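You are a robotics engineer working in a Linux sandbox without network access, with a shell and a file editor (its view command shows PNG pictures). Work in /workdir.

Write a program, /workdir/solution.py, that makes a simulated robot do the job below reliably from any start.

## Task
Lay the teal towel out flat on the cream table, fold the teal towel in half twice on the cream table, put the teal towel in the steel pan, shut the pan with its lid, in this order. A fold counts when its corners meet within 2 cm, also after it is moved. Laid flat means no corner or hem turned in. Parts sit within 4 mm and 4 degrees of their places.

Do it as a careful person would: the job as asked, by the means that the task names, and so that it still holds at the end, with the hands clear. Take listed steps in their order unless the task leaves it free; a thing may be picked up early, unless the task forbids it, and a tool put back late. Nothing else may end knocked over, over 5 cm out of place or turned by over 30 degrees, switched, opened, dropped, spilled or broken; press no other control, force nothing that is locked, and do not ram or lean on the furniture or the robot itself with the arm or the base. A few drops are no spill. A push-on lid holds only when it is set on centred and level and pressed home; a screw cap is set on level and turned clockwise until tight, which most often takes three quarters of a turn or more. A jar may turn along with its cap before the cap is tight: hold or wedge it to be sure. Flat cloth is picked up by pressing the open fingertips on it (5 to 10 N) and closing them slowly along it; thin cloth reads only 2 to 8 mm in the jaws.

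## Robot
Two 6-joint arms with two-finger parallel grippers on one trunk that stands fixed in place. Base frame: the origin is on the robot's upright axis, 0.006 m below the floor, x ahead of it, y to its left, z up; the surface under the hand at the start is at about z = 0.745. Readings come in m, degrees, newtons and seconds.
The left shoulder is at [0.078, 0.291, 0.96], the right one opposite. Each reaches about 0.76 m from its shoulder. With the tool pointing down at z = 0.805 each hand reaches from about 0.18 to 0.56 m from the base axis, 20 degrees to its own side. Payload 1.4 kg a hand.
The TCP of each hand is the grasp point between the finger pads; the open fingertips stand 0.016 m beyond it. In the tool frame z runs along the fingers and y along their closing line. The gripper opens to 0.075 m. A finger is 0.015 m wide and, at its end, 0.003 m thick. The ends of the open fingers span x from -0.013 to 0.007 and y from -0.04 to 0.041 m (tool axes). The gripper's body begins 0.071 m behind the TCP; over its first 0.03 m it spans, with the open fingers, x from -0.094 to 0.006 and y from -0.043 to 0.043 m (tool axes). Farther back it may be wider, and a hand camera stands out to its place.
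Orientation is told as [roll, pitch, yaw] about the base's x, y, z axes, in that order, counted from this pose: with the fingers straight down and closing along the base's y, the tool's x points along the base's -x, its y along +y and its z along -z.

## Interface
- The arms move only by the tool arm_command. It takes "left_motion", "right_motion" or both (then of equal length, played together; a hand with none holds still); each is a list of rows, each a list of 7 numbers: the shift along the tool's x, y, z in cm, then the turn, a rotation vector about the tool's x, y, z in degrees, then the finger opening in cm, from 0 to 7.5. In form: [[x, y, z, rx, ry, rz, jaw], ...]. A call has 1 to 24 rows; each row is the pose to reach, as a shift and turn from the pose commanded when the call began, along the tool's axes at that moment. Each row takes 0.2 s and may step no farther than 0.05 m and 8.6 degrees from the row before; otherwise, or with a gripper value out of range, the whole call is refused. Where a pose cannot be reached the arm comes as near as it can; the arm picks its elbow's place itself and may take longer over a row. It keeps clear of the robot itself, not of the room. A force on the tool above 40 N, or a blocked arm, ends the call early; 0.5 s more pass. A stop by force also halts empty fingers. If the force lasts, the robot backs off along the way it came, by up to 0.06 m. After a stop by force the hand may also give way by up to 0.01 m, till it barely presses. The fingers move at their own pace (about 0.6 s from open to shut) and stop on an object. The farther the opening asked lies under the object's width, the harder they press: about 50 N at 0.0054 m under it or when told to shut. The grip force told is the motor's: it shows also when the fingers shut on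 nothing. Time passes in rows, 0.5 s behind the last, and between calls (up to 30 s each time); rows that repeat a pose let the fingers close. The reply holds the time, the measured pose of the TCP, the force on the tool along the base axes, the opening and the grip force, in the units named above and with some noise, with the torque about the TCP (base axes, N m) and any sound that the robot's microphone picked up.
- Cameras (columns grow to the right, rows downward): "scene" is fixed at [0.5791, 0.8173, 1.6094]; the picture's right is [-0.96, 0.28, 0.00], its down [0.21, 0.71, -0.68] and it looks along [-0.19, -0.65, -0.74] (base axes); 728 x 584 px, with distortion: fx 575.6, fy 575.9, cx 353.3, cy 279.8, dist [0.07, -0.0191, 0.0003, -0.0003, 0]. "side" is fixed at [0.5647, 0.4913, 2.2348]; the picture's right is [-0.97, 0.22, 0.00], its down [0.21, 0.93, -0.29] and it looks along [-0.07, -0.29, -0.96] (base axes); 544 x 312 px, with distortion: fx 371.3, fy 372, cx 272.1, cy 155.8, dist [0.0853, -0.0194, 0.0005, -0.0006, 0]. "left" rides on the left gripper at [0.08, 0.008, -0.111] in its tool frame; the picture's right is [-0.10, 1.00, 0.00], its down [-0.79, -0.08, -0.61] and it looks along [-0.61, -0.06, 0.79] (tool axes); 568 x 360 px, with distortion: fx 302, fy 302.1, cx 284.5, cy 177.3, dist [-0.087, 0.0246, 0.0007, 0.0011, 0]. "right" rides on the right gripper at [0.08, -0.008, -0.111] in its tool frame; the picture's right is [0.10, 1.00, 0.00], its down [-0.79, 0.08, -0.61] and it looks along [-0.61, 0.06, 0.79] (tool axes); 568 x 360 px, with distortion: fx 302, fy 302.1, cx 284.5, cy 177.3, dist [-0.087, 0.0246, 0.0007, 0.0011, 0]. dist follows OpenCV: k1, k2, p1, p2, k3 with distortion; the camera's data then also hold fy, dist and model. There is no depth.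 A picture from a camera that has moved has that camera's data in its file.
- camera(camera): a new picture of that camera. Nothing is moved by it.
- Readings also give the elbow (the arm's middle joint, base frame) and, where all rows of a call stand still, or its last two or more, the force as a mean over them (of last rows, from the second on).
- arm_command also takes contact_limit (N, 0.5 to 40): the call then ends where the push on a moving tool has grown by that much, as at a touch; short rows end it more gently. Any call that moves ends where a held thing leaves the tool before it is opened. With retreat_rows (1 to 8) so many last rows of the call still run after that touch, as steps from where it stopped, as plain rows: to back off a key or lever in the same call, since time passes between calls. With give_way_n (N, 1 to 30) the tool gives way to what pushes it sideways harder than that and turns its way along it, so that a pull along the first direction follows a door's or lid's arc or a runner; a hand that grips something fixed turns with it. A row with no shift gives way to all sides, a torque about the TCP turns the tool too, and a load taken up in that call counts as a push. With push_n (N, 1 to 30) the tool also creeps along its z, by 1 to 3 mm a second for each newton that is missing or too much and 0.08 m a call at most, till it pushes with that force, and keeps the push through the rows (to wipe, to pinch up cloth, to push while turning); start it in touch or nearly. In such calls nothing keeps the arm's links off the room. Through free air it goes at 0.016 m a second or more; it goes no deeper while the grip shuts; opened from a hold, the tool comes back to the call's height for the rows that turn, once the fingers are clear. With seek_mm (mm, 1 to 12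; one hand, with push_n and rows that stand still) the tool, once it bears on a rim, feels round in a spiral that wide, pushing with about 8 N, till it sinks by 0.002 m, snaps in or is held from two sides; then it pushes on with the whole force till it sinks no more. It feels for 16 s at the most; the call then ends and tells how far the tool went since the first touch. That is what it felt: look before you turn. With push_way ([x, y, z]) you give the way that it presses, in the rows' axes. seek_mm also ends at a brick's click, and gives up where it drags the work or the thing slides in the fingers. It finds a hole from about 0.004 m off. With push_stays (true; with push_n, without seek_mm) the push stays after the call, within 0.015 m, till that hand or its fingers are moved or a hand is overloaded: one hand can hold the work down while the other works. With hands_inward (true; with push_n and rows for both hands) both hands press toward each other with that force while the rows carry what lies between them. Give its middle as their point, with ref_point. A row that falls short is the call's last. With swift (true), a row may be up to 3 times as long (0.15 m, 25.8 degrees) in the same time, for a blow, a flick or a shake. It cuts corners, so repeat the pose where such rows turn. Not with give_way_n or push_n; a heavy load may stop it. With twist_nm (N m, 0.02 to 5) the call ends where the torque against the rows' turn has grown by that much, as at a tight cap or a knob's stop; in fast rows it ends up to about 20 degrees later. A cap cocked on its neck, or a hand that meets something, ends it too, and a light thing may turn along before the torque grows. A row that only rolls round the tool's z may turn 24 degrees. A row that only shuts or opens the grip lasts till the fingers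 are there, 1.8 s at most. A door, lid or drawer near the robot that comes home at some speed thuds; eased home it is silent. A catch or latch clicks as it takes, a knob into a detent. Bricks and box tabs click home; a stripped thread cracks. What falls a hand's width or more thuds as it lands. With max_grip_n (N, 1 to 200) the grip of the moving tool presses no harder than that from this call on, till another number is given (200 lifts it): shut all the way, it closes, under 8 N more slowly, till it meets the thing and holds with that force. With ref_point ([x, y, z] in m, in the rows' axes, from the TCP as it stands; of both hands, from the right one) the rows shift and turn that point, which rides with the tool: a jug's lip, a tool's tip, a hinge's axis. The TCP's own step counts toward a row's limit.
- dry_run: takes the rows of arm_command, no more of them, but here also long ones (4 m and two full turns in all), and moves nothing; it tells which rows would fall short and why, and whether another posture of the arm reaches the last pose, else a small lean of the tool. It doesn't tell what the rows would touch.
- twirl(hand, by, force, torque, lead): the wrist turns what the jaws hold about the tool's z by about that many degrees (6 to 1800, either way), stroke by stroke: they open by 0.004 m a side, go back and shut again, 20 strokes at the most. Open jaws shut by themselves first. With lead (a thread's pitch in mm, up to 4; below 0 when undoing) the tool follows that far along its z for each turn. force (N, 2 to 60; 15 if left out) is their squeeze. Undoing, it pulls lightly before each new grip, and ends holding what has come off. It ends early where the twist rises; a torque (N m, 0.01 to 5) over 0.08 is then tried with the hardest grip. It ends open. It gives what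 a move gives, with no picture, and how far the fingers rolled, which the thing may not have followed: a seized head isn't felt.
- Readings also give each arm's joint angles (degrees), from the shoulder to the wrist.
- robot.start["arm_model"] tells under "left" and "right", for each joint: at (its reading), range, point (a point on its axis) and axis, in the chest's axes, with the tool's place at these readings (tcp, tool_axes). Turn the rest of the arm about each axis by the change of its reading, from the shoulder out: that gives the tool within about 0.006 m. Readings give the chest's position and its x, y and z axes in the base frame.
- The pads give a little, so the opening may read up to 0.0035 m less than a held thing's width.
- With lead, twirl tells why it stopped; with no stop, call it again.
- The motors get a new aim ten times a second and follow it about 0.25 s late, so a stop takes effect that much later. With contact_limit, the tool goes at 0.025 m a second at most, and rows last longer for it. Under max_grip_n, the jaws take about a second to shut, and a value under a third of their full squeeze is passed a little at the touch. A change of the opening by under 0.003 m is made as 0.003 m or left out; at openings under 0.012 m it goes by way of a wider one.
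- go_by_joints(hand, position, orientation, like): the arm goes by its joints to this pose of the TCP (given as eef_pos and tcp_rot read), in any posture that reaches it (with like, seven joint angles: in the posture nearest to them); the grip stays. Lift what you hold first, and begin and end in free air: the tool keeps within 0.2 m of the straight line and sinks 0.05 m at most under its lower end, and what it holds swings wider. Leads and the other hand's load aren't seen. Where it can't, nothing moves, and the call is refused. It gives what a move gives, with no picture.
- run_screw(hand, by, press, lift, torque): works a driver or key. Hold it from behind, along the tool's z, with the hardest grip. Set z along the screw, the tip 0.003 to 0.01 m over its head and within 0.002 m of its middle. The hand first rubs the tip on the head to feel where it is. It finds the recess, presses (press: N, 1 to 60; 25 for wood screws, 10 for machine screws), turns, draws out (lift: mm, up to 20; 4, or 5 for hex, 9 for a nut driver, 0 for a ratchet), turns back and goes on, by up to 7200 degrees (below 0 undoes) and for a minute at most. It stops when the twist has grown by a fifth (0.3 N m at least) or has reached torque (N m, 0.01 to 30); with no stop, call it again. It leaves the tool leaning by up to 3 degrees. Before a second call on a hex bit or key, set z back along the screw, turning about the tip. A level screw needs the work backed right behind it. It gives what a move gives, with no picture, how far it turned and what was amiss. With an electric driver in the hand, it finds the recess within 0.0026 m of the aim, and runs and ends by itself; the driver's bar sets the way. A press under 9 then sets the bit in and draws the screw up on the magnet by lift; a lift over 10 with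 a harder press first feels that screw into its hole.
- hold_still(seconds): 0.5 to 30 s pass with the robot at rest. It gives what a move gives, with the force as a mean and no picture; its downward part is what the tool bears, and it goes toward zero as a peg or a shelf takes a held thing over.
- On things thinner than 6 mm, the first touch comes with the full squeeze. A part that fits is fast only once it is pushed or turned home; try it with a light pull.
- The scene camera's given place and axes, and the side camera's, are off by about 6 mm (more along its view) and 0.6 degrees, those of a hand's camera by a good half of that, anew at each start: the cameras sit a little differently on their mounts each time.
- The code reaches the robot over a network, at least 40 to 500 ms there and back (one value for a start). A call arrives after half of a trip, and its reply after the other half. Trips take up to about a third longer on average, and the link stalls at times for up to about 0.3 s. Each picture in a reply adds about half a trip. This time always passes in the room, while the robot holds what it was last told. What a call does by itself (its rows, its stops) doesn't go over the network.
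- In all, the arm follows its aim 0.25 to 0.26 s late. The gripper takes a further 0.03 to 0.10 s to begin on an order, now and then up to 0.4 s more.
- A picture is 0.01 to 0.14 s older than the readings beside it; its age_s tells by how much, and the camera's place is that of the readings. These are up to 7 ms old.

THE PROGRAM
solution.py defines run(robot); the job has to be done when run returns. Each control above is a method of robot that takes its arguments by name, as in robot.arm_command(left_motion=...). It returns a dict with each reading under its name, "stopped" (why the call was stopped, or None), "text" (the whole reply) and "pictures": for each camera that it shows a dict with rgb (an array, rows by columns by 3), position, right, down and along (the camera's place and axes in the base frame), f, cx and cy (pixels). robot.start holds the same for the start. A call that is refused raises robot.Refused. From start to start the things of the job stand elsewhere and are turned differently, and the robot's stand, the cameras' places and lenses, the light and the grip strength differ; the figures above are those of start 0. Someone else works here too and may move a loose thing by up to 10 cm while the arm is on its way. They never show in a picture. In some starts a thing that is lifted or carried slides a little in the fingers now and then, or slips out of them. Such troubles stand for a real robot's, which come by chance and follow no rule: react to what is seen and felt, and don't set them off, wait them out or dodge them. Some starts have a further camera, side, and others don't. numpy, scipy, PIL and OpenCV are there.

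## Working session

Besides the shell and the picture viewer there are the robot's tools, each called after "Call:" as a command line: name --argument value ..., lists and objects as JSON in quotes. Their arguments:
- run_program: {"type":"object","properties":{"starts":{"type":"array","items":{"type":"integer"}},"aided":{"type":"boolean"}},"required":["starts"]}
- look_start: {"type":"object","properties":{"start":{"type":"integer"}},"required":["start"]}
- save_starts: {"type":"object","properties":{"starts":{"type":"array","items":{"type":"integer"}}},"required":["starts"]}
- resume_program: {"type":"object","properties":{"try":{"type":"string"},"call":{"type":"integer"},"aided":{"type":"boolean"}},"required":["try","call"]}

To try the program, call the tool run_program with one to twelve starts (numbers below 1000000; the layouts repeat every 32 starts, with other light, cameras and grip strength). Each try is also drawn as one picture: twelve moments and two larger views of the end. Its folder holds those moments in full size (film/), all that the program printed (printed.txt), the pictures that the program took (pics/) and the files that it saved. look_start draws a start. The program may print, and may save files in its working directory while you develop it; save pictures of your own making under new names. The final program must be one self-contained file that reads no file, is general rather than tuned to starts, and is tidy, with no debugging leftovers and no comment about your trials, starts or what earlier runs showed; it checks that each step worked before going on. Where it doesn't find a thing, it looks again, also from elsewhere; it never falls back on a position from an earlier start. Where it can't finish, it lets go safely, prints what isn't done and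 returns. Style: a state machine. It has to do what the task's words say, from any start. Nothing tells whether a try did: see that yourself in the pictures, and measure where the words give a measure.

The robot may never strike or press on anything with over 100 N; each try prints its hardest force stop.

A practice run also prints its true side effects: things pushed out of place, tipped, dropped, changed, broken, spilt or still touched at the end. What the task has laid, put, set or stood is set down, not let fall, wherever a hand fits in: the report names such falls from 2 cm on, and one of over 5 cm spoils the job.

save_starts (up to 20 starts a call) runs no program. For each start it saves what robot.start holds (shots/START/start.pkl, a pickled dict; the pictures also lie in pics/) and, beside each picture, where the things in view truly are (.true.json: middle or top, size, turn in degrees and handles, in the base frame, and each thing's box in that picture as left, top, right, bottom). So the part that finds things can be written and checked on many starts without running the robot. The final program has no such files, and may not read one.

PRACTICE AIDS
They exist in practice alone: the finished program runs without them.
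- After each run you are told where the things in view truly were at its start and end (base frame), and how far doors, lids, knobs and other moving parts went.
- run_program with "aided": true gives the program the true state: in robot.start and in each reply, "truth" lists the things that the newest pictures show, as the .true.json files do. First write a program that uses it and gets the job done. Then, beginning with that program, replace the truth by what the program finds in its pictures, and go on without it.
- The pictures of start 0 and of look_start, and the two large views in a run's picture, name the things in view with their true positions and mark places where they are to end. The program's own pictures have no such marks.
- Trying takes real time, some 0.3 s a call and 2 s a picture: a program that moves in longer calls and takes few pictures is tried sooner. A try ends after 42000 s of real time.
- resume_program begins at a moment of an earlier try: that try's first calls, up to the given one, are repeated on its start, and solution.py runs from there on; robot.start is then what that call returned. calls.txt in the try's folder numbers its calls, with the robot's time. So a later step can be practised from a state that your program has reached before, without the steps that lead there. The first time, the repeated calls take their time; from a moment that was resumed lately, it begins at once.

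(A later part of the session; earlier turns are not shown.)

```bash
cd /workdir && wc -l src/*.py && cat src/80_job.py
```

```text
    24 src/00_head.py
   198 src/10_geometry.py
    94 src/20_camera.py
   208 src/30_rigid.py
    62 src/32_table.py
   119 src/35_outline.py
    56 src/37_stack.py
    90 src/40_calibration.py
   236 src/50_body.py
   220 src/60_world.py
   248 src/70_cloth.py
   137 src/72_bundle.py
   288 src/75_lid.py
   558 src/80_job.py
  2538 total


# ---------------------------------------------------------------- the job

class State(Enum):
    CALIBRATE = auto()
    CLEAR_SITE = auto()
    INSPECT = auto()
    GRAB = auto()
    TAKE_TAIL = auto()
    HAND_OVER = auto()
    STRETCH = auto()
    TAKE_FLAP = auto()
    TAKE_HEM = auto()
    LAY_OUT = auto()
    SMOOTH = auto()
    FOLD_ONCE = auto()
    UNFOLD = auto()
    FOLD_AGAIN = auto()
    CHECK_FOLD = auto()
    DRAG_NEAR = auto()
    STOW = auto()
    CHECK_PAN = auto()
    FETCH_LID = auto()
    SHUT_PAN = auto()
    CHECK_LID = auto()
    FREE_LID = auto()
    RECOVER = auto()
    GIVE_UP = auto()
    DONE = auto()


class Job:
    """The state machine. Each state is the method of its name, which gives the next state."""

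    MOST_VISITS, MOST_SECONDS = 120, 7000
    MOST_OFFSET, MOST_SPREAD = 0.0145, 0.019  # between corners, after the first and after the second fold
    LEAST_HANG, DIAGONAL_HANG = 0.27, 0.445

    def __init__(self, robot):
        self.body = Body(robot)
        self.scene = Scene(self.body)
        self.hands = Hands(self.body, self.scene)
        self.bundle = Bundle(self.body, self.scene, self.hands)
        self.lid = Lid(self.body, self.scene, self.hands)
        self.state = State.CALIBRATE
        self.visits = Counter()
        self.failures = []        # the states that have failed since the last fold, in their order
        self.site = None          # where the towel is worked on
        self.shape = None         # the towel as it was last inspected
        self.folds = 0            # how many folds it should have
        self.holder = None        # the hand that has held it longer
        self.hang = 0.0           # how far it hung from that hand
        self.tails = 0            # how many lowest corners were taken since it was picked up
        self.hems = []            # the long sides by which it has been laid out: 1 the far one, -1 the near one
        self.end = -1             # at which end the four corners were brought together: 1 the left one, -1 the right one
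        self.laid = None          # the place of the twice folded towel; its x axis points to the side with the hems
        self.missed = []          # where the towel was last tried to be picked up
        self.smoothed = self.stowed = False

    def run(self):
        while self.state is not State.DONE:
            self.visits[self.state] += 1
            if self.visits[self.state] > self.MOST_VISITS or self.body.readings["t"] > self.MOST_SECONDS + 1000 * self.stowed:
                self.state = State.GIVE_UP
            try:
                self.state = getattr(self, self.state.name.lower())()
            except StepFailed as failure:
                print(f"{self.state.name}: {failure}")
                self.failures.append(self.state)
                self.state = State.RECOVER

    # ---- helpers

    def both(self, *steps, aside=0.0):
        """Ways for both hands from steps of (x on the site, height, span between the hands), no farther than they reach."""
        def places(x, height, span):
            pair = {hand: self.site.to_base([x, aside + SIDE[hand] * span / 2, height]) for hand in HANDS}
            too_far = x > -0.1 and any(length(pair[hand] - SHOULDER[hand]) > 0.71 for hand in HANDS)
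            return places(x - 0.01, height, span) if too_far else pair

        return {hand: np.array([places(*step)[hand] for step in steps]) for hand in HANDS}

    def pointing(self, degrees):
        """Yaws that make held corners point outward, by that angle from straight ahead."""
        return {hand: self.site.yaw + SIDE[hand] * degrees * DEG + self.hands.corner_yaw[hand] for hand in HANDS}

    def outline(self, pictures, height, whole=False):
        return Outline(pictures, self.scene.table_z + height, self.site.p, 0.65, whole)

    def side_view(self, hand, stack):
        """The same layers as seen from low down beyond their end, where the lowest one shows; None if they can't be."""
        picture = self.scene.low_view(hand, stack.corner, stack.out)
        with suppress(StepFailed):
            return picture and Stack(picture, self.scene.table_z + 0.003, stack.corner, stack.out, stack.side)

    def pair_middle(self, hand, corner, out, side, radius=0.05):
        """The outer of two corners that the first fold has brought together, and how far inward of it their middle is."""
        above = Stack(self.scene.close_view(hand, corner), self.scene.table_z + 0.008, corner, out, side, radius)
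        corner, offset, low = above.corner, np.ptp(above.corners(0.024, CLOTH / 2) @ side), self.side_view(hand, above)
        dbg_pair(above.corner, out, side, offset, low and low.notch())
        if low:
            corner, offset = corner + side * ((low.corner - corner) @ side) / 2, max(offset, low.notch())
        if offset > self.MOST_OFFSET:
            raise StepFailed("the corners of the first fold don't meet")
        return corner, offset / 2

    def corners_meet(self, shape, hand, in_pan=False):
        """Whether all layers of the twice folded towel end together at its open corner, as most of three looks show."""
        corner, out, stacks = shape.corners[1, self.end], self.end * shape.along, []
        for slant in (0.25 * out - 0.2 * shape.across, -0.05 * out + 0.1 * shape.across, 0.25 * out + 0.1 * shape.across):
            stacks.append(Stack(self.scene.close_view(hand, corner, slant), self.scene.table_z + 0.018, corner, out, shape.across))
        gap = np.median([spread(stack.corners(0.045, 0.009)) for stack in stacks])
        low = None if in_pan else self.side_view(hand, stacks[-1])
        dbg("stacks", [mm(spread(stack.corners(0.045, 0.009))) for stack in stacks], [mm(stack.notch()) for stack in stacks])
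        dbg_stack(gap, shape, self.end, stacks[-1].notch(), low and low.notch(), 0)
        return gap < self.MOST_SPREAD and (low or stacks[-1]).notch() < 0.016

    def pinch_hem(self, hem):
        """Pinch both corners of a long side."""
        self.hems.append(hem)
        for hand in HANDS:
            out = unit(hem * self.shape.across + SIDE[hand] * self.shape.along)
            self.hands.pinch_tip(hand, self.shape.corners[hem, SIDE[hand]], out)

    def begin_anew(self):
        self.folds, self.hems = 0, []
        return State.INSPECT

    def hanging_length(self, hand):
        """How far the towel hangs down from a hand, as the other hand sees it; the scene camera adds depth."""
        body, tip, other = self.body, self.body.tip(hand), OTHER[hand]
        body.travel({other: np.r_[bearing(tip - SHOULDER[other]), WATCHING]}, JAW_OPEN)
        body.wait(1.0)
        pictures, grid = [body.look(name) for name in ("scene", other)], plan_grid(tip, 0, 0.12, 0.008)
        depth = (grid - tip[:2]) @ unit((tip - pictures[1].camera.p)[:2])
        for drop in np.arange(0.52, 0.15, -0.005):
            afar, close = (sample(p.towel, p.project(at_height(grid, tip[2] - drop))) > 0 for p in pictures)
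            if np.sum(close & (afar & (depth < 0.06) | (np.abs(depth + 0.03) < 0.01))) >= 4:
                dbg("hang", mm(drop), mm(tip - true_corners()[true_corners()[:, 2].argmin()]))
                return max(drop, self.LEAST_HANG)
        return self.LEAST_HANG

    # ---- states: getting ready

    def calibrate(self):
        self.scene.calibrate()
        return State.CLEAR_SITE

    def clear_site(self):
        """Choose where to work, and move the lid aside if it is in the way."""
        scene = self.scene
        picture = scene.overview((scene.places["lid"].p + scene.places["pan"].p) / 2)
        self.site = choose_site(scene.table, scene.places["pan"])
        move = self.lid.plan_parking(self.site, self.outline([picture], 0.025, whole=True))
        if move is None:
            return State.INSPECT
        self.lid.shift(move)
        return State.CLEAR_SITE

    def inspect(self):
        """See how the towel lies, and decide from that what comes next."""
        scene, site = self.scene, self.site
        pictures = [scene.overview(site.p)]
        if self.folds < 2:
            pictures += [scene.view(hand, site.to_base([-0.03, SIDE[hand] * 0.14, 0]), 0.4) for hand in HANDS]
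        else:
            pictures += [scene.view("right", self.laid.p, 0.4)]

        def shape_seen(beside=None):
            return Shape(scene.survey(pictures, CLOTH / 2 * 2 ** self.folds, site.p, beside), site.yaw)

        self.shape = shape = shape_seen(scene.places["pan"] if self.folds or self.hems else None)
        dbg_shape(shape)
        self.folds = next((folds for folds in range(self.folds, 0, -1) if shape.is_neat(folds)), 0)
        if self.folds == 2:
            return State.CHECK_FOLD
        if self.folds == 1:
            return State.UNFOLD if State.FOLD_AGAIN in self.failures else State.FOLD_AGAIN
        if length(choose_site(scene.table, scene.places["pan"]).p - site.p) > 0.025:
            return State.CLEAR_SITE
        if abs(shape.yaw - site.yaw) < 20 * DEG:
            if not self.smoothed and shape.outline.area > 0.112 and min(shape.widths) < 0.285:
                return State.SMOOTH
            if shape.is_neat(0):
                return State.FOLD_ONCE
        if abs(shape.yaw - site.yaw) < 45 * DEG and shape.open_hem(self.hems):
            return State.TAKE_HEM
        self.shape = shape_seen()
        return State.GRAB

    # ---- states: spreading the towel

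    def grab(self):
        """Pinch the heap where it sticks out and a hand gets at it easily; failing that, anywhere."""
        outline, hands = self.shape.outline, self.hands
        tips = [outline.tip(heading(angle)) for angle in np.arange(0, 360, 30) * DEG]
        inner = [(spot, None) for spot in outline.cells[::len(outline.cells) // 40 + 1] if outline.angle_at(spot, 0.025) > 6]

        def cost(option):
            hand, (spot, out) = option
            crowding = max(0.0, 0.06 - abs(outside(self.scene.places["pan"], OUTER_HALF, spot)))
            overhang = max(0.0, outside(self.scene.table, TABLE_HALF, spot) + 0.02)
            return (0.1 * outline.angle_at(spot) + (out is None) + abs(length(spot - SHOULDER[hand][:2]) - 0.36)
                    + 5 * (crowding + overhang + max(0.0, 0.26 - spot[0]))
                    + 0.6 * sum(length(spot - tried) < 0.05 for tried in self.missed))

        for hand, (spot, out) in sorted(itertools.product(HANDS, tips + inner), key=cost):
            if hands.gets_at(hand, spot if out is None else spot - 0.04 * out):
                self.missed.append(spot)
                self.body.travel({OTHER[hand]: rest_posture(OTHER[hand], 10 * DEG)})
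                if out is None:
                    hands.pinch_spot(hand, spot)
                else:
                    hands.pinch_tip(hand, spot, out)
                self.holder, self.tails, self.missed, self.hems = hand, 0, [], []
                return State.TAKE_TAIL
        raise StepFailed("the towel is out of reach")

    def take_tail(self):
        """Let the towel hang, trail its lowest corner out on the table, and pinch that with the other hand."""
        body, hands, site, hand, other = self.body, self.hands, self.site, self.holder, OTHER[self.holder]
        side, shoulder = SIDE[hand], SHOULDER[hand][:2]
        homeward = np.clip(-side * site.p[1] - 0.03, 0, 0.12)
        start, end = site.to_base([[-0.04, side * (y + homeward), 0] for y in (-0.17, 0.2)])[:, :2]
        start = shoulder + (start - shoulder) * min(1.0, 0.6 / length(start - shoulder))
        way, middle = unit(end - start), 0.65 * start + 0.35 * end
        hands.carry({hand: [body.tip(hand) + UP * 0.05] + [at_height(middle, site.p[2] + z) for z in (0.36, 0.57)]},
                    0.5, self.pointing(135))
        self.hang = self.hanging_length(hand)
        body.travel({other: rest_posture(other, 15 * DEG)})
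        travel = np.linspace(0, length(end - start), 4)
        heights = np.sqrt(np.maximum((self.hang + np.array([0.04, -0.03, -0.035, -0.035])) ** 2 - travel ** 2, 0.12 ** 2))
        path = np.column_stack([start + travel[:, None] * way, site.p[2] + heights])
        hands.carry({hand: np.vstack([path, at_height(end, site.p[2] + min(heights[-1], 0.19))])}, 0.6)

        def tail():
            return self.outline([self.scene.view(other, start + 0.08 * way, 0.33)], CLOTH, whole=True).tip(-way)

        self.tails += 1
        if self.hang > self.DIAGONAL_HANG or self.tails > 1:
            tip, out = tail()
            if length(tip - end) > 0.27:
                hands.pinch_lone_tip(other, tip, out)
                return State.STRETCH
        hands.carry({hand: [at_height(end + 0.02 * way, site.p[2] + 0.035)]})
        hands.let_go({hand: UP * 0.12})
        body.travel({hand: rest_posture(hand, 15 * DEG)}, JAW_OPEN)
        hands.pinch_lone_tip(other, *tail())
        self.holder = other
        return State.TAKE_TAIL

    def hand_over(self):
        """Go on with the corner just taken, and give up the older grip."""
        old, new = self.holder, OTHER[self.holder]
        side = SIDE[old]
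        self.hands.carry({new: self.site.to_base([[-0.04, -side * 0.05, 0.36]]),
                          old: self.site.to_base([[-0.04, side * 0.15, 0.36 - 0.4 * self.hang]])}, yaws=self.pointing(135))
        self.hands.let_go({old: self.site.axes @ [0, side * 0.09, 0.03]})
        self.body.travel({old: rest_posture(old, 10 * DEG)}, JAW_OPEN)
        self.holder = new
        return State.TAKE_TAIL

    def stretch(self):
        """Pull the towel taut between the hands: the span tells whether they hold opposite corners."""
        self.hands.carry(self.both((-0.06, 0.28, 0.3), (-0.11, 0.3, 0.36)), yaws=self.pointing(110))
        span = self.hands.tighten(0.55)
        dbg("span", span)
        if span > 0.465:
            return State.TAKE_FLAP
        if self.tails < 5:
            return State.HAND_OVER
        raise StepFailed("the hands don't get hold of opposite corners")

    def take_flap(self):
        """Lay the towel down along its diagonal, and move one hand to the corner of the half that lies on top."""
        body, site = self.body, self.site
        span = length(body.tip("left") - body.tip("right"))
        self.hands.carry(self.both((-0.13, 0.25, span), (-0.03, 0.18, span), (0.14, 0.04, span)))
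        pictures = [body.look(name) for name in HANDS + ("scene",)]
        outline, ends = self.outline(pictures, CLOTH), {hand: body.tip(hand)[:2] for hand in HANDS}
        along = unit(ends["left"] - ends["right"])
        outs = {hand: unit(leftward(along) + SIDE[hand] * 0.25 * along) for hand in HANDS}
        tips = {hand: sum(ends.values()) / 2 + 0.185 * leftward(along) + SIDE[hand] * 0.097 * along for hand in HANDS}
        for hand in HANDS:
            with suppress(StepFailed):
                corner = outline.corner(outs[hand], tips[hand], 0.08)
                if np.all(length(outline.cut_off - corner) > 0.012):
                    tips[hand] = corner

        def contrast(hand):
            way = unit(ends[OTHER[hand]] - SIDE[hand] * 0.03 * along - tips[hand])
            return sum(hem_contrast(p, site.p[2] + 1.5 * CLOTH, tips[hand] + 0.14 * way, tips[hand] + 0.24 * way) for p in pictures)

        hand = max(HANDS, key=contrast)
        dbg("contrast", np.array([contrast(h) for h in HANDS], float))
        self.hands.let_go({hand: site.axes @ [0, SIDE[hand] * 0.03, 0.1]})
        self.hands.pinch_tip(hand, tips[hand], outs[hand])
        self.hems = [-1]
        return State.LAY_OUT

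    def take_hem(self):
        self.pinch_hem(self.shape.open_hem(self.hems))
        return State.LAY_OUT

    def lay_out(self):
        """Let the towel hang from a long side, draw it out over the table, and smooth the held corners."""
        hands, hem = self.hands, self.hems[-1]
        hands.carry(self.both((0, 0.2, 0.31), (0.03 - 0.14 * hem, 0.34, 0.33)), 0.6, self.pointing(90 - 45 * hem))
        span = hands.tighten(0.47)
        dbg("span", span)
        if not 0.33 < span < 0.43:
            raise StepFailed("the hands don't hold a long side")
        steps = ((-0.21, 0.3), (-0.2, 0.26), (-0.12, 0.23), (-0.02, 0.185), (0.075, 0.1), (0.15, 0.02))
        hands.carry(self.both(*[(0.035 + x * hem, height, span) for x, height in steps]), 0.5)
        hands.put_down({hand: (self.site.axes @ [hem * 0.03, SIDE[hand] * 0.025, 0])[:2] for hand in HANDS})
        self.smoothed = False
        return State.INSPECT

    def smooth(self):
        """Draw the corners of one long side outward, which takes the last ridges out."""
        shape = self.shape
        side = 1 if self.site.from_base(at_height(shape.centre, 0))[0] < 0.01 else -1
        self.hands.smooth({hand: shape.corners[side, SIDE[hand]] - 0.022 * (side * shape.across + SIDE[hand] * shape.along) for hand in HANDS},
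                          {hand: 0.035 * side * shape.across + 0.012 * SIDE[hand] * shape.along for hand in HANDS})
        self.smoothed = True
        return State.INSPECT

    # ---- states: folding

    def fold_once(self):
        """Lift the towel by the middles of its short sides, so that it hangs doubled, and draw it down on the table."""
        body, hands, site, corners = self.body, self.hands, self.site, self.shape.corners
        for hand in HANDS:
            hands.pinch_middle(hand, corners[-1, SIDE[hand]], corners[1, SIDE[hand]])
        span = length(body.tip("left") - body.tip("right"))
        room = {name: outside(place, OUTER_HALF, border(site.p, site.yaw, TOWEL_HALF)).min()
                for name, place in self.scene.places.items()}
        aside = -max(0.0, min(0.065 - room["lid"], room["pan"] - 0.012)) if site.p[1] > -0.05 else max(0.0, room["lid"] - 0.01)
        hands.carry(self.both((0.02, 0.12, span), (0.07, 0.2, span), aside=aside), 0.5,
                    {hand: site.yaw - SIDE[hand] * np.pi / 2 for hand in HANDS})
        span = hands.tighten(0.46)
        # While the hems land, the fingers point ahead; else the upper layer, on the inside of the bend, comes out longer.
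        steps = np.array([(0.14, 0.17, 80), (0.13, 0.14, 80), (0.06, 0.112, 80), (0.01, 0.075, 65), (-0.04, 0.035, 45), (-0.09, 0.02, 28)])
        nearer = np.clip(site.p[0] - 0.415, 0, 0.05)
        hands.carry(self.both(*[(x - nearer, height, span) for x, height, _ in steps], aside=aside), 0.4,
                    tipping=np.outer(steps[:, 2] * DEG, -site.axes[:, 1]))
        body.move({hand: [(None, 0.025), (None, 0.04)] + [(body.aimed_pose(hand).shifted(site.axes @ [x, SIDE[hand] * 0.005, z]), 0.04)
                                                          for x, z in ((-0.008, 0.02), (-0.008, 0.05), (0.02, 0.12))] for hand in HANDS}, 0.4)
        self.folds, self.failures, self.hems = 1, [], []
        return State.INSPECT

    def unfold(self):
        """Pinch the corners of the upper layer alone, to lay the doubled towel out again."""
        self.folds, self.hems = 0, []
        self.pinch_hem(1)
        if max(map(self.body.opening, HANDS)) > Hands.THICK:
            raise StepFailed("the lower layer came along")
        return State.LAY_OUT

    def plan_second_fold(self):
        """The grip, how far it drags the towel so that the hands can work at the other end, and its tilt there."""
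        hands, corners, options = self.hands, self.shape.corners, []
        stower, sweep = self.bundle.stower(), (0.032, 0.037)[(self.visits[State.FOLD_AGAIN] + VARIANT()) % 2]
        for hand, lean in itertools.product(HANDS, (0, 6, -6, 12, 20)):
            grip = EndGrip(hand, int(SIDE[hand]), lean * DEG, sweep + 0.0003 * abs(lean))
            out = unit(corners[1, grip.end] - corners[1, -grip.end])
            inward = grip.end * leftward(out)
            if hands.can_take(grip, corners[1, grip.end] + inward * grip.FROM_CORNER, out):
                for drag in np.arange(0.03, 0.36, 0.01):
                    corner = corners[1, -grip.end] + out * drag
                    crease = corner + out * TOWEL_HALF[1] + np.outer(np.linspace(0, TOWEL_HALF[0], 8), inward)
                    room = min(outside(place, OUTER_HALF, crease).min() for place in self.scene.places.values())
                    cost = 1.5 * abs(lean) + 600 * max(0.0, 0.012 - room) + 10 * drag
                    options += [(cost + (tilt + 40) ** 2 / 35 + 12 * (taker != stower), grip, out, inward, corner, tilt, taker)
                                for tilt in range(-40, -9, 5) for taker in (stower, hand)]
        for _, grip, out, inward, corner, tilt, taker in sorted(options, key=lambda option: option[0]):
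            place = level_pose(corner + TOWEL_HALF / 2 @ [inward, out] + 0.015 * unit(corner - SHOULDER[taker][:2]), self.scene.table_z, bearing(-inward))
            if (hands.can_lay(grip, corner + inward * grip.FROM_CORNER - 0.005 * out, 0.024, bearing(out), tilt)
                    and any(self.bundle.grips(taker, -grip.end, place))):
                return grip, out, corner, tilt
        raise StepFailed("the towel lies out of reach for the second fold")

    def fold_again(self):
        """Lay one end of the doubled towel on the other, which the free hand watches."""
        body, scene, hands, corners = self.body, self.scene, self.hands, self.shape.corners
        grip, out, target, tilt = self.plan_second_fold()
        hand, other, inward, angle = grip.hand, OTHER[grip.hand], grip.end * leftward(out), bearing(out)

        def lower_corner(near):
            return self.outline([scene.without_walls(body.look(other))], 1.5 * CLOTH).corner(-out - inward, near, 0.11)

        corner, upper_middle = self.pair_middle(hand, corners[1, grip.end], out, -inward)
        scene.view(other, corners[1, -grip.end] + 0.03 * out, 0.3)
        corner, edge = hands.take_end(grip, corner, out)
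        dbg_held(hand, out)
        # How far the other end follows a short pull tells how deep the fingers hold the towel.
        before, start = lower_corner(corners[1, -grip.end]), body.tip(hand)[:2]
        taut = (start + out * 0.04, 0.02, angle, grip.TILT)
        hands.carry_end(grip, [(start, 0.025, angle, grip.TILT), taut], 0.5)
        depth = (edge + lower_corner(before) - before - body.tip(hand)[:2]) @ out
        dbg("fold2", hand, f"{round(grip.lean / DEG)}s{mm(grip.sweep)}", tilt, mm(target), "depth", mm(depth), "aside", mm((start - corner) @ inward), "open", body.opening(hand))
        if not 0.007 < depth < 0.0215:
            hands.drop_end(hand, out)
            raise StepFailed("the fingers hold too much or too little of the end")
        top = (target + inward * grip.FROM_CORNER + out * 0.3, 0.21, angle, 0)
        hands.carry_end(grip, [taut, (0.7 * taut[0] + 0.3 * top[0], 0.11, angle, 20), top], 0.5)
        target, lower_middle = self.pair_middle(other, target, -out, -inward, 0.11)
        body.travel({other: rest_posture(other, 10 * DEG)})
        goal = target + inward * ((start - corner) @ inward + lower_middle - upper_middle + 0.004) + out * (depth - 0.013)
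        hands.carry_end(grip, [top] + [(goal + out * way, height, angle, share * tilt) for way, height, share in
                                       ((0.128, 0.14, 0.6), (0.048, 0.07, 1), (0.013, 0.04, 1), (0, 0.024, 1))], 0.4)
        dbg_held(hand, out)
        hands.release(hand, -out, ((0, 0.01), (0, 0.01), (0.02, 0.014), (0.025, 0.08)), 0.03)
        self.folds, self.failures, self.end = 2, [], -grip.end
        self.laid = level_pose(target + TOWEL_HALF / 2 @ [inward, out], scene.table_z, bearing(-inward))
        return State.INSPECT

    def check_fold(self):
        shape = self.shape
        centre = shape.corners[1, self.end] - TOWEL_HALF / 2 @ [shape.across, self.end * shape.along]
        self.laid = level_pose(centre, self.scene.table_z, shape.yaw)
        return State.STOW if self.corners_meet(shape, HANDS[self.end < 0]) else self.begin_anew()

    # ---- states: the pan

    def drag_near(self):
        """Draw the folded towel to where the hand that can reach the pan gets at it."""
        grip, goal = self.bundle.plan_drag(self.end, self.laid)
        dbg("drag", grip, mm(goal.p - self.laid.p), round(goal.yaw / DEG))
        self.bundle.drag(grip, self.laid, goal)
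        self.laid = goal
        return State.INSPECT

    def stow(self):
        """Carry the folded towel by its open corner, and lay it down along the pan."""
        bundle = self.bundle
        self.scene.find("pan")
        plan = bundle.plan(bundle.grips(bundle.stower(), self.end, self.laid))
        if plan is None:
            return State.DRAG_NEAR
        grip, goal, poses = plan
        dbg("stow", grip, mm(goal.p), round(goal.yaw / DEG), round(bundle.landing(grip, goal)[0]))
        place = bundle.take(grip, self.laid)
        self.folds = 0
        bundle.lift(grip, place, poses[0])
        if self.scene.has_moved("pan"):
            plan = bundle.plan([grip])
            if plan is None:
                raise StepFailed("the pan has been moved")
            _, goal, poses = plan
        bundle.lay(grip.hand, poses)
        dbg_end("off", grip, goal)
        self.laid, self.folds = goal, 2
        return State.CHECK_PAN

    def check_pan(self):
        """All of the towel has to lie inside the pan, still folded."""
        scene = self.scene
        pan = scene.find("pan")
        pictures = [scene.without_walls(scene.view("right", pan.p + self.laid.axes[:, 0] * x, 0.42)) for x in (-0.05, 0.06)]
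        shape = Shape(self.outline(pictures, 2 * CLOTH), self.laid.yaw)
        dbg_shape(shape)
        dbg("inpan", mm(self.laid.from_base(at_height(shape.centre, 0))[:2] * [1, self.end]), round(wrap(shape.yaw - self.laid.yaw) / DEG) * self.end, len(shape.outline.cut_off))
        self.stowed = outside(pan, OUTER_HALF, shape.outline.cells).max() < 0 and 0.024 < shape.outline.area < 0.038 and self.corners_meet(shape, "right", True)
        return State.FETCH_LID if self.stowed else self.begin_anew()

    def fetch_lid(self):
        """Bring the lid to where one hand can take it to the pan with ease."""
        self.scene.find("lid")
        direct = self.lid.plan_to_pan()
        if direct and (direct.cost < 0.8 or direct.hand == self.scene.nearer_hand(direct.goal.p)):
            return State.SHUT_PAN
        self.lid.shift(self.lid.plan_relay())
        return State.FETCH_LID

    def shut_pan(self):
        self.body.travel({"left": rest_posture("left", 30 * DEG)})
        self.scene.find("pan")
        move = self.lid.plan_to_pan()
        if move is None:
            return State.FETCH_LID
        self.lid.shut(move)
        return State.CHECK_LID

    def check_lid(self):
        """The lid was felt to sink home; see that it has stayed there, and take the hands clear."""
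        knob = self.lid.knob_over_pan()
        dbg_final()
        if knob is not None and length((knob - self.scene.places["pan"].p)[:2]) > 0.025:
            return State.FREE_LID
        for hand in HANDS:
            self.body.draw_in(hand)
        return State.DONE

    def free_lid(self):
        """If the lid has come to lie on the pan without being seated, take it back to the table."""
        knob = None if self.lid.lies_on_table() else self.lid.knob_over_pan()
        if knob is not None:
            pan = self.scene.places["pan"].p
            self.lid.take_off(knob, pan + 0.39 * unit(at_height([0.4, 0.1] - pan[:2], 0)))
        return State.FETCH_LID

    # ---- states: when something went wrong

    def recover(self):
        """Put down what is held, draw the arms in, and go on from what has been done so far."""
        self.free_hands()
        if self.scene.table is None:
            return State.CALIBRATE
        if self.stowed:
            return State.FREE_LID
        failed = self.failures[-1]
        if self.failures.count(failed) % 3 == 0:
            self.begin_anew()
        if self.folds == 0:
            return State.CLEAR_SITE
        return failed if failed is State.CHECK_PAN else State.INSPECT

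    def give_up(self):
        self.free_hands()
        steps = ("lay the towel out flat and fold it", "fold it again", "put it in the pan", "shut the pan")
        print("Not done: " + "; ".join(steps[self.folds + self.stowed:]))
        return State.DONE

    def free_hands(self):
        """First the empty hands, so that they are out of the way of the others."""
        body = self.body
        holding = [hand for hand in HANDS if body.holds(hand)]
        self.withdraw([hand for hand in HANDS if hand not in holding])
        with suppress(StepFailed):
            if holding and body.opening(holding[0]) > Lid.KNOB_WIDTHS[0]:
                self.lid.put_back(holding[0])
            elif holding:
                self.put_back(holding)
        self.withdraw(holding)

    def raised(self, hand, height):
        """The place of the fingertips, if they rise to at least that height."""
        tip = self.body.tip(hand)
        return at_height(tip, max(tip[2], self.scene.table_z + height))

    def withdraw(self, hands):
        for hand in hands:
            with suppress(StepFailed):
                self.hands.let_go({hand: self.raised(hand, 0.16) - self.body.tip(hand)})
        for hand in hands:
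            self.body.draw_in(hand)

    def put_back(self, holding):
        """Lay the towel down on the site."""
        ways = self.both(*(((0, 0.45, -0.2), (0, 0.03, 0.26)) if len(holding) == 1 else
                           ((-0.02, 0.3, 0.24), (0.02, 0.03, 0.24))))
        self.hands.carry({hand: np.vstack([self.raised(hand, 0.1), ways[hand]]) for hand in holding}, 0.5)


def run(robot):
    Job(robot).run()
```

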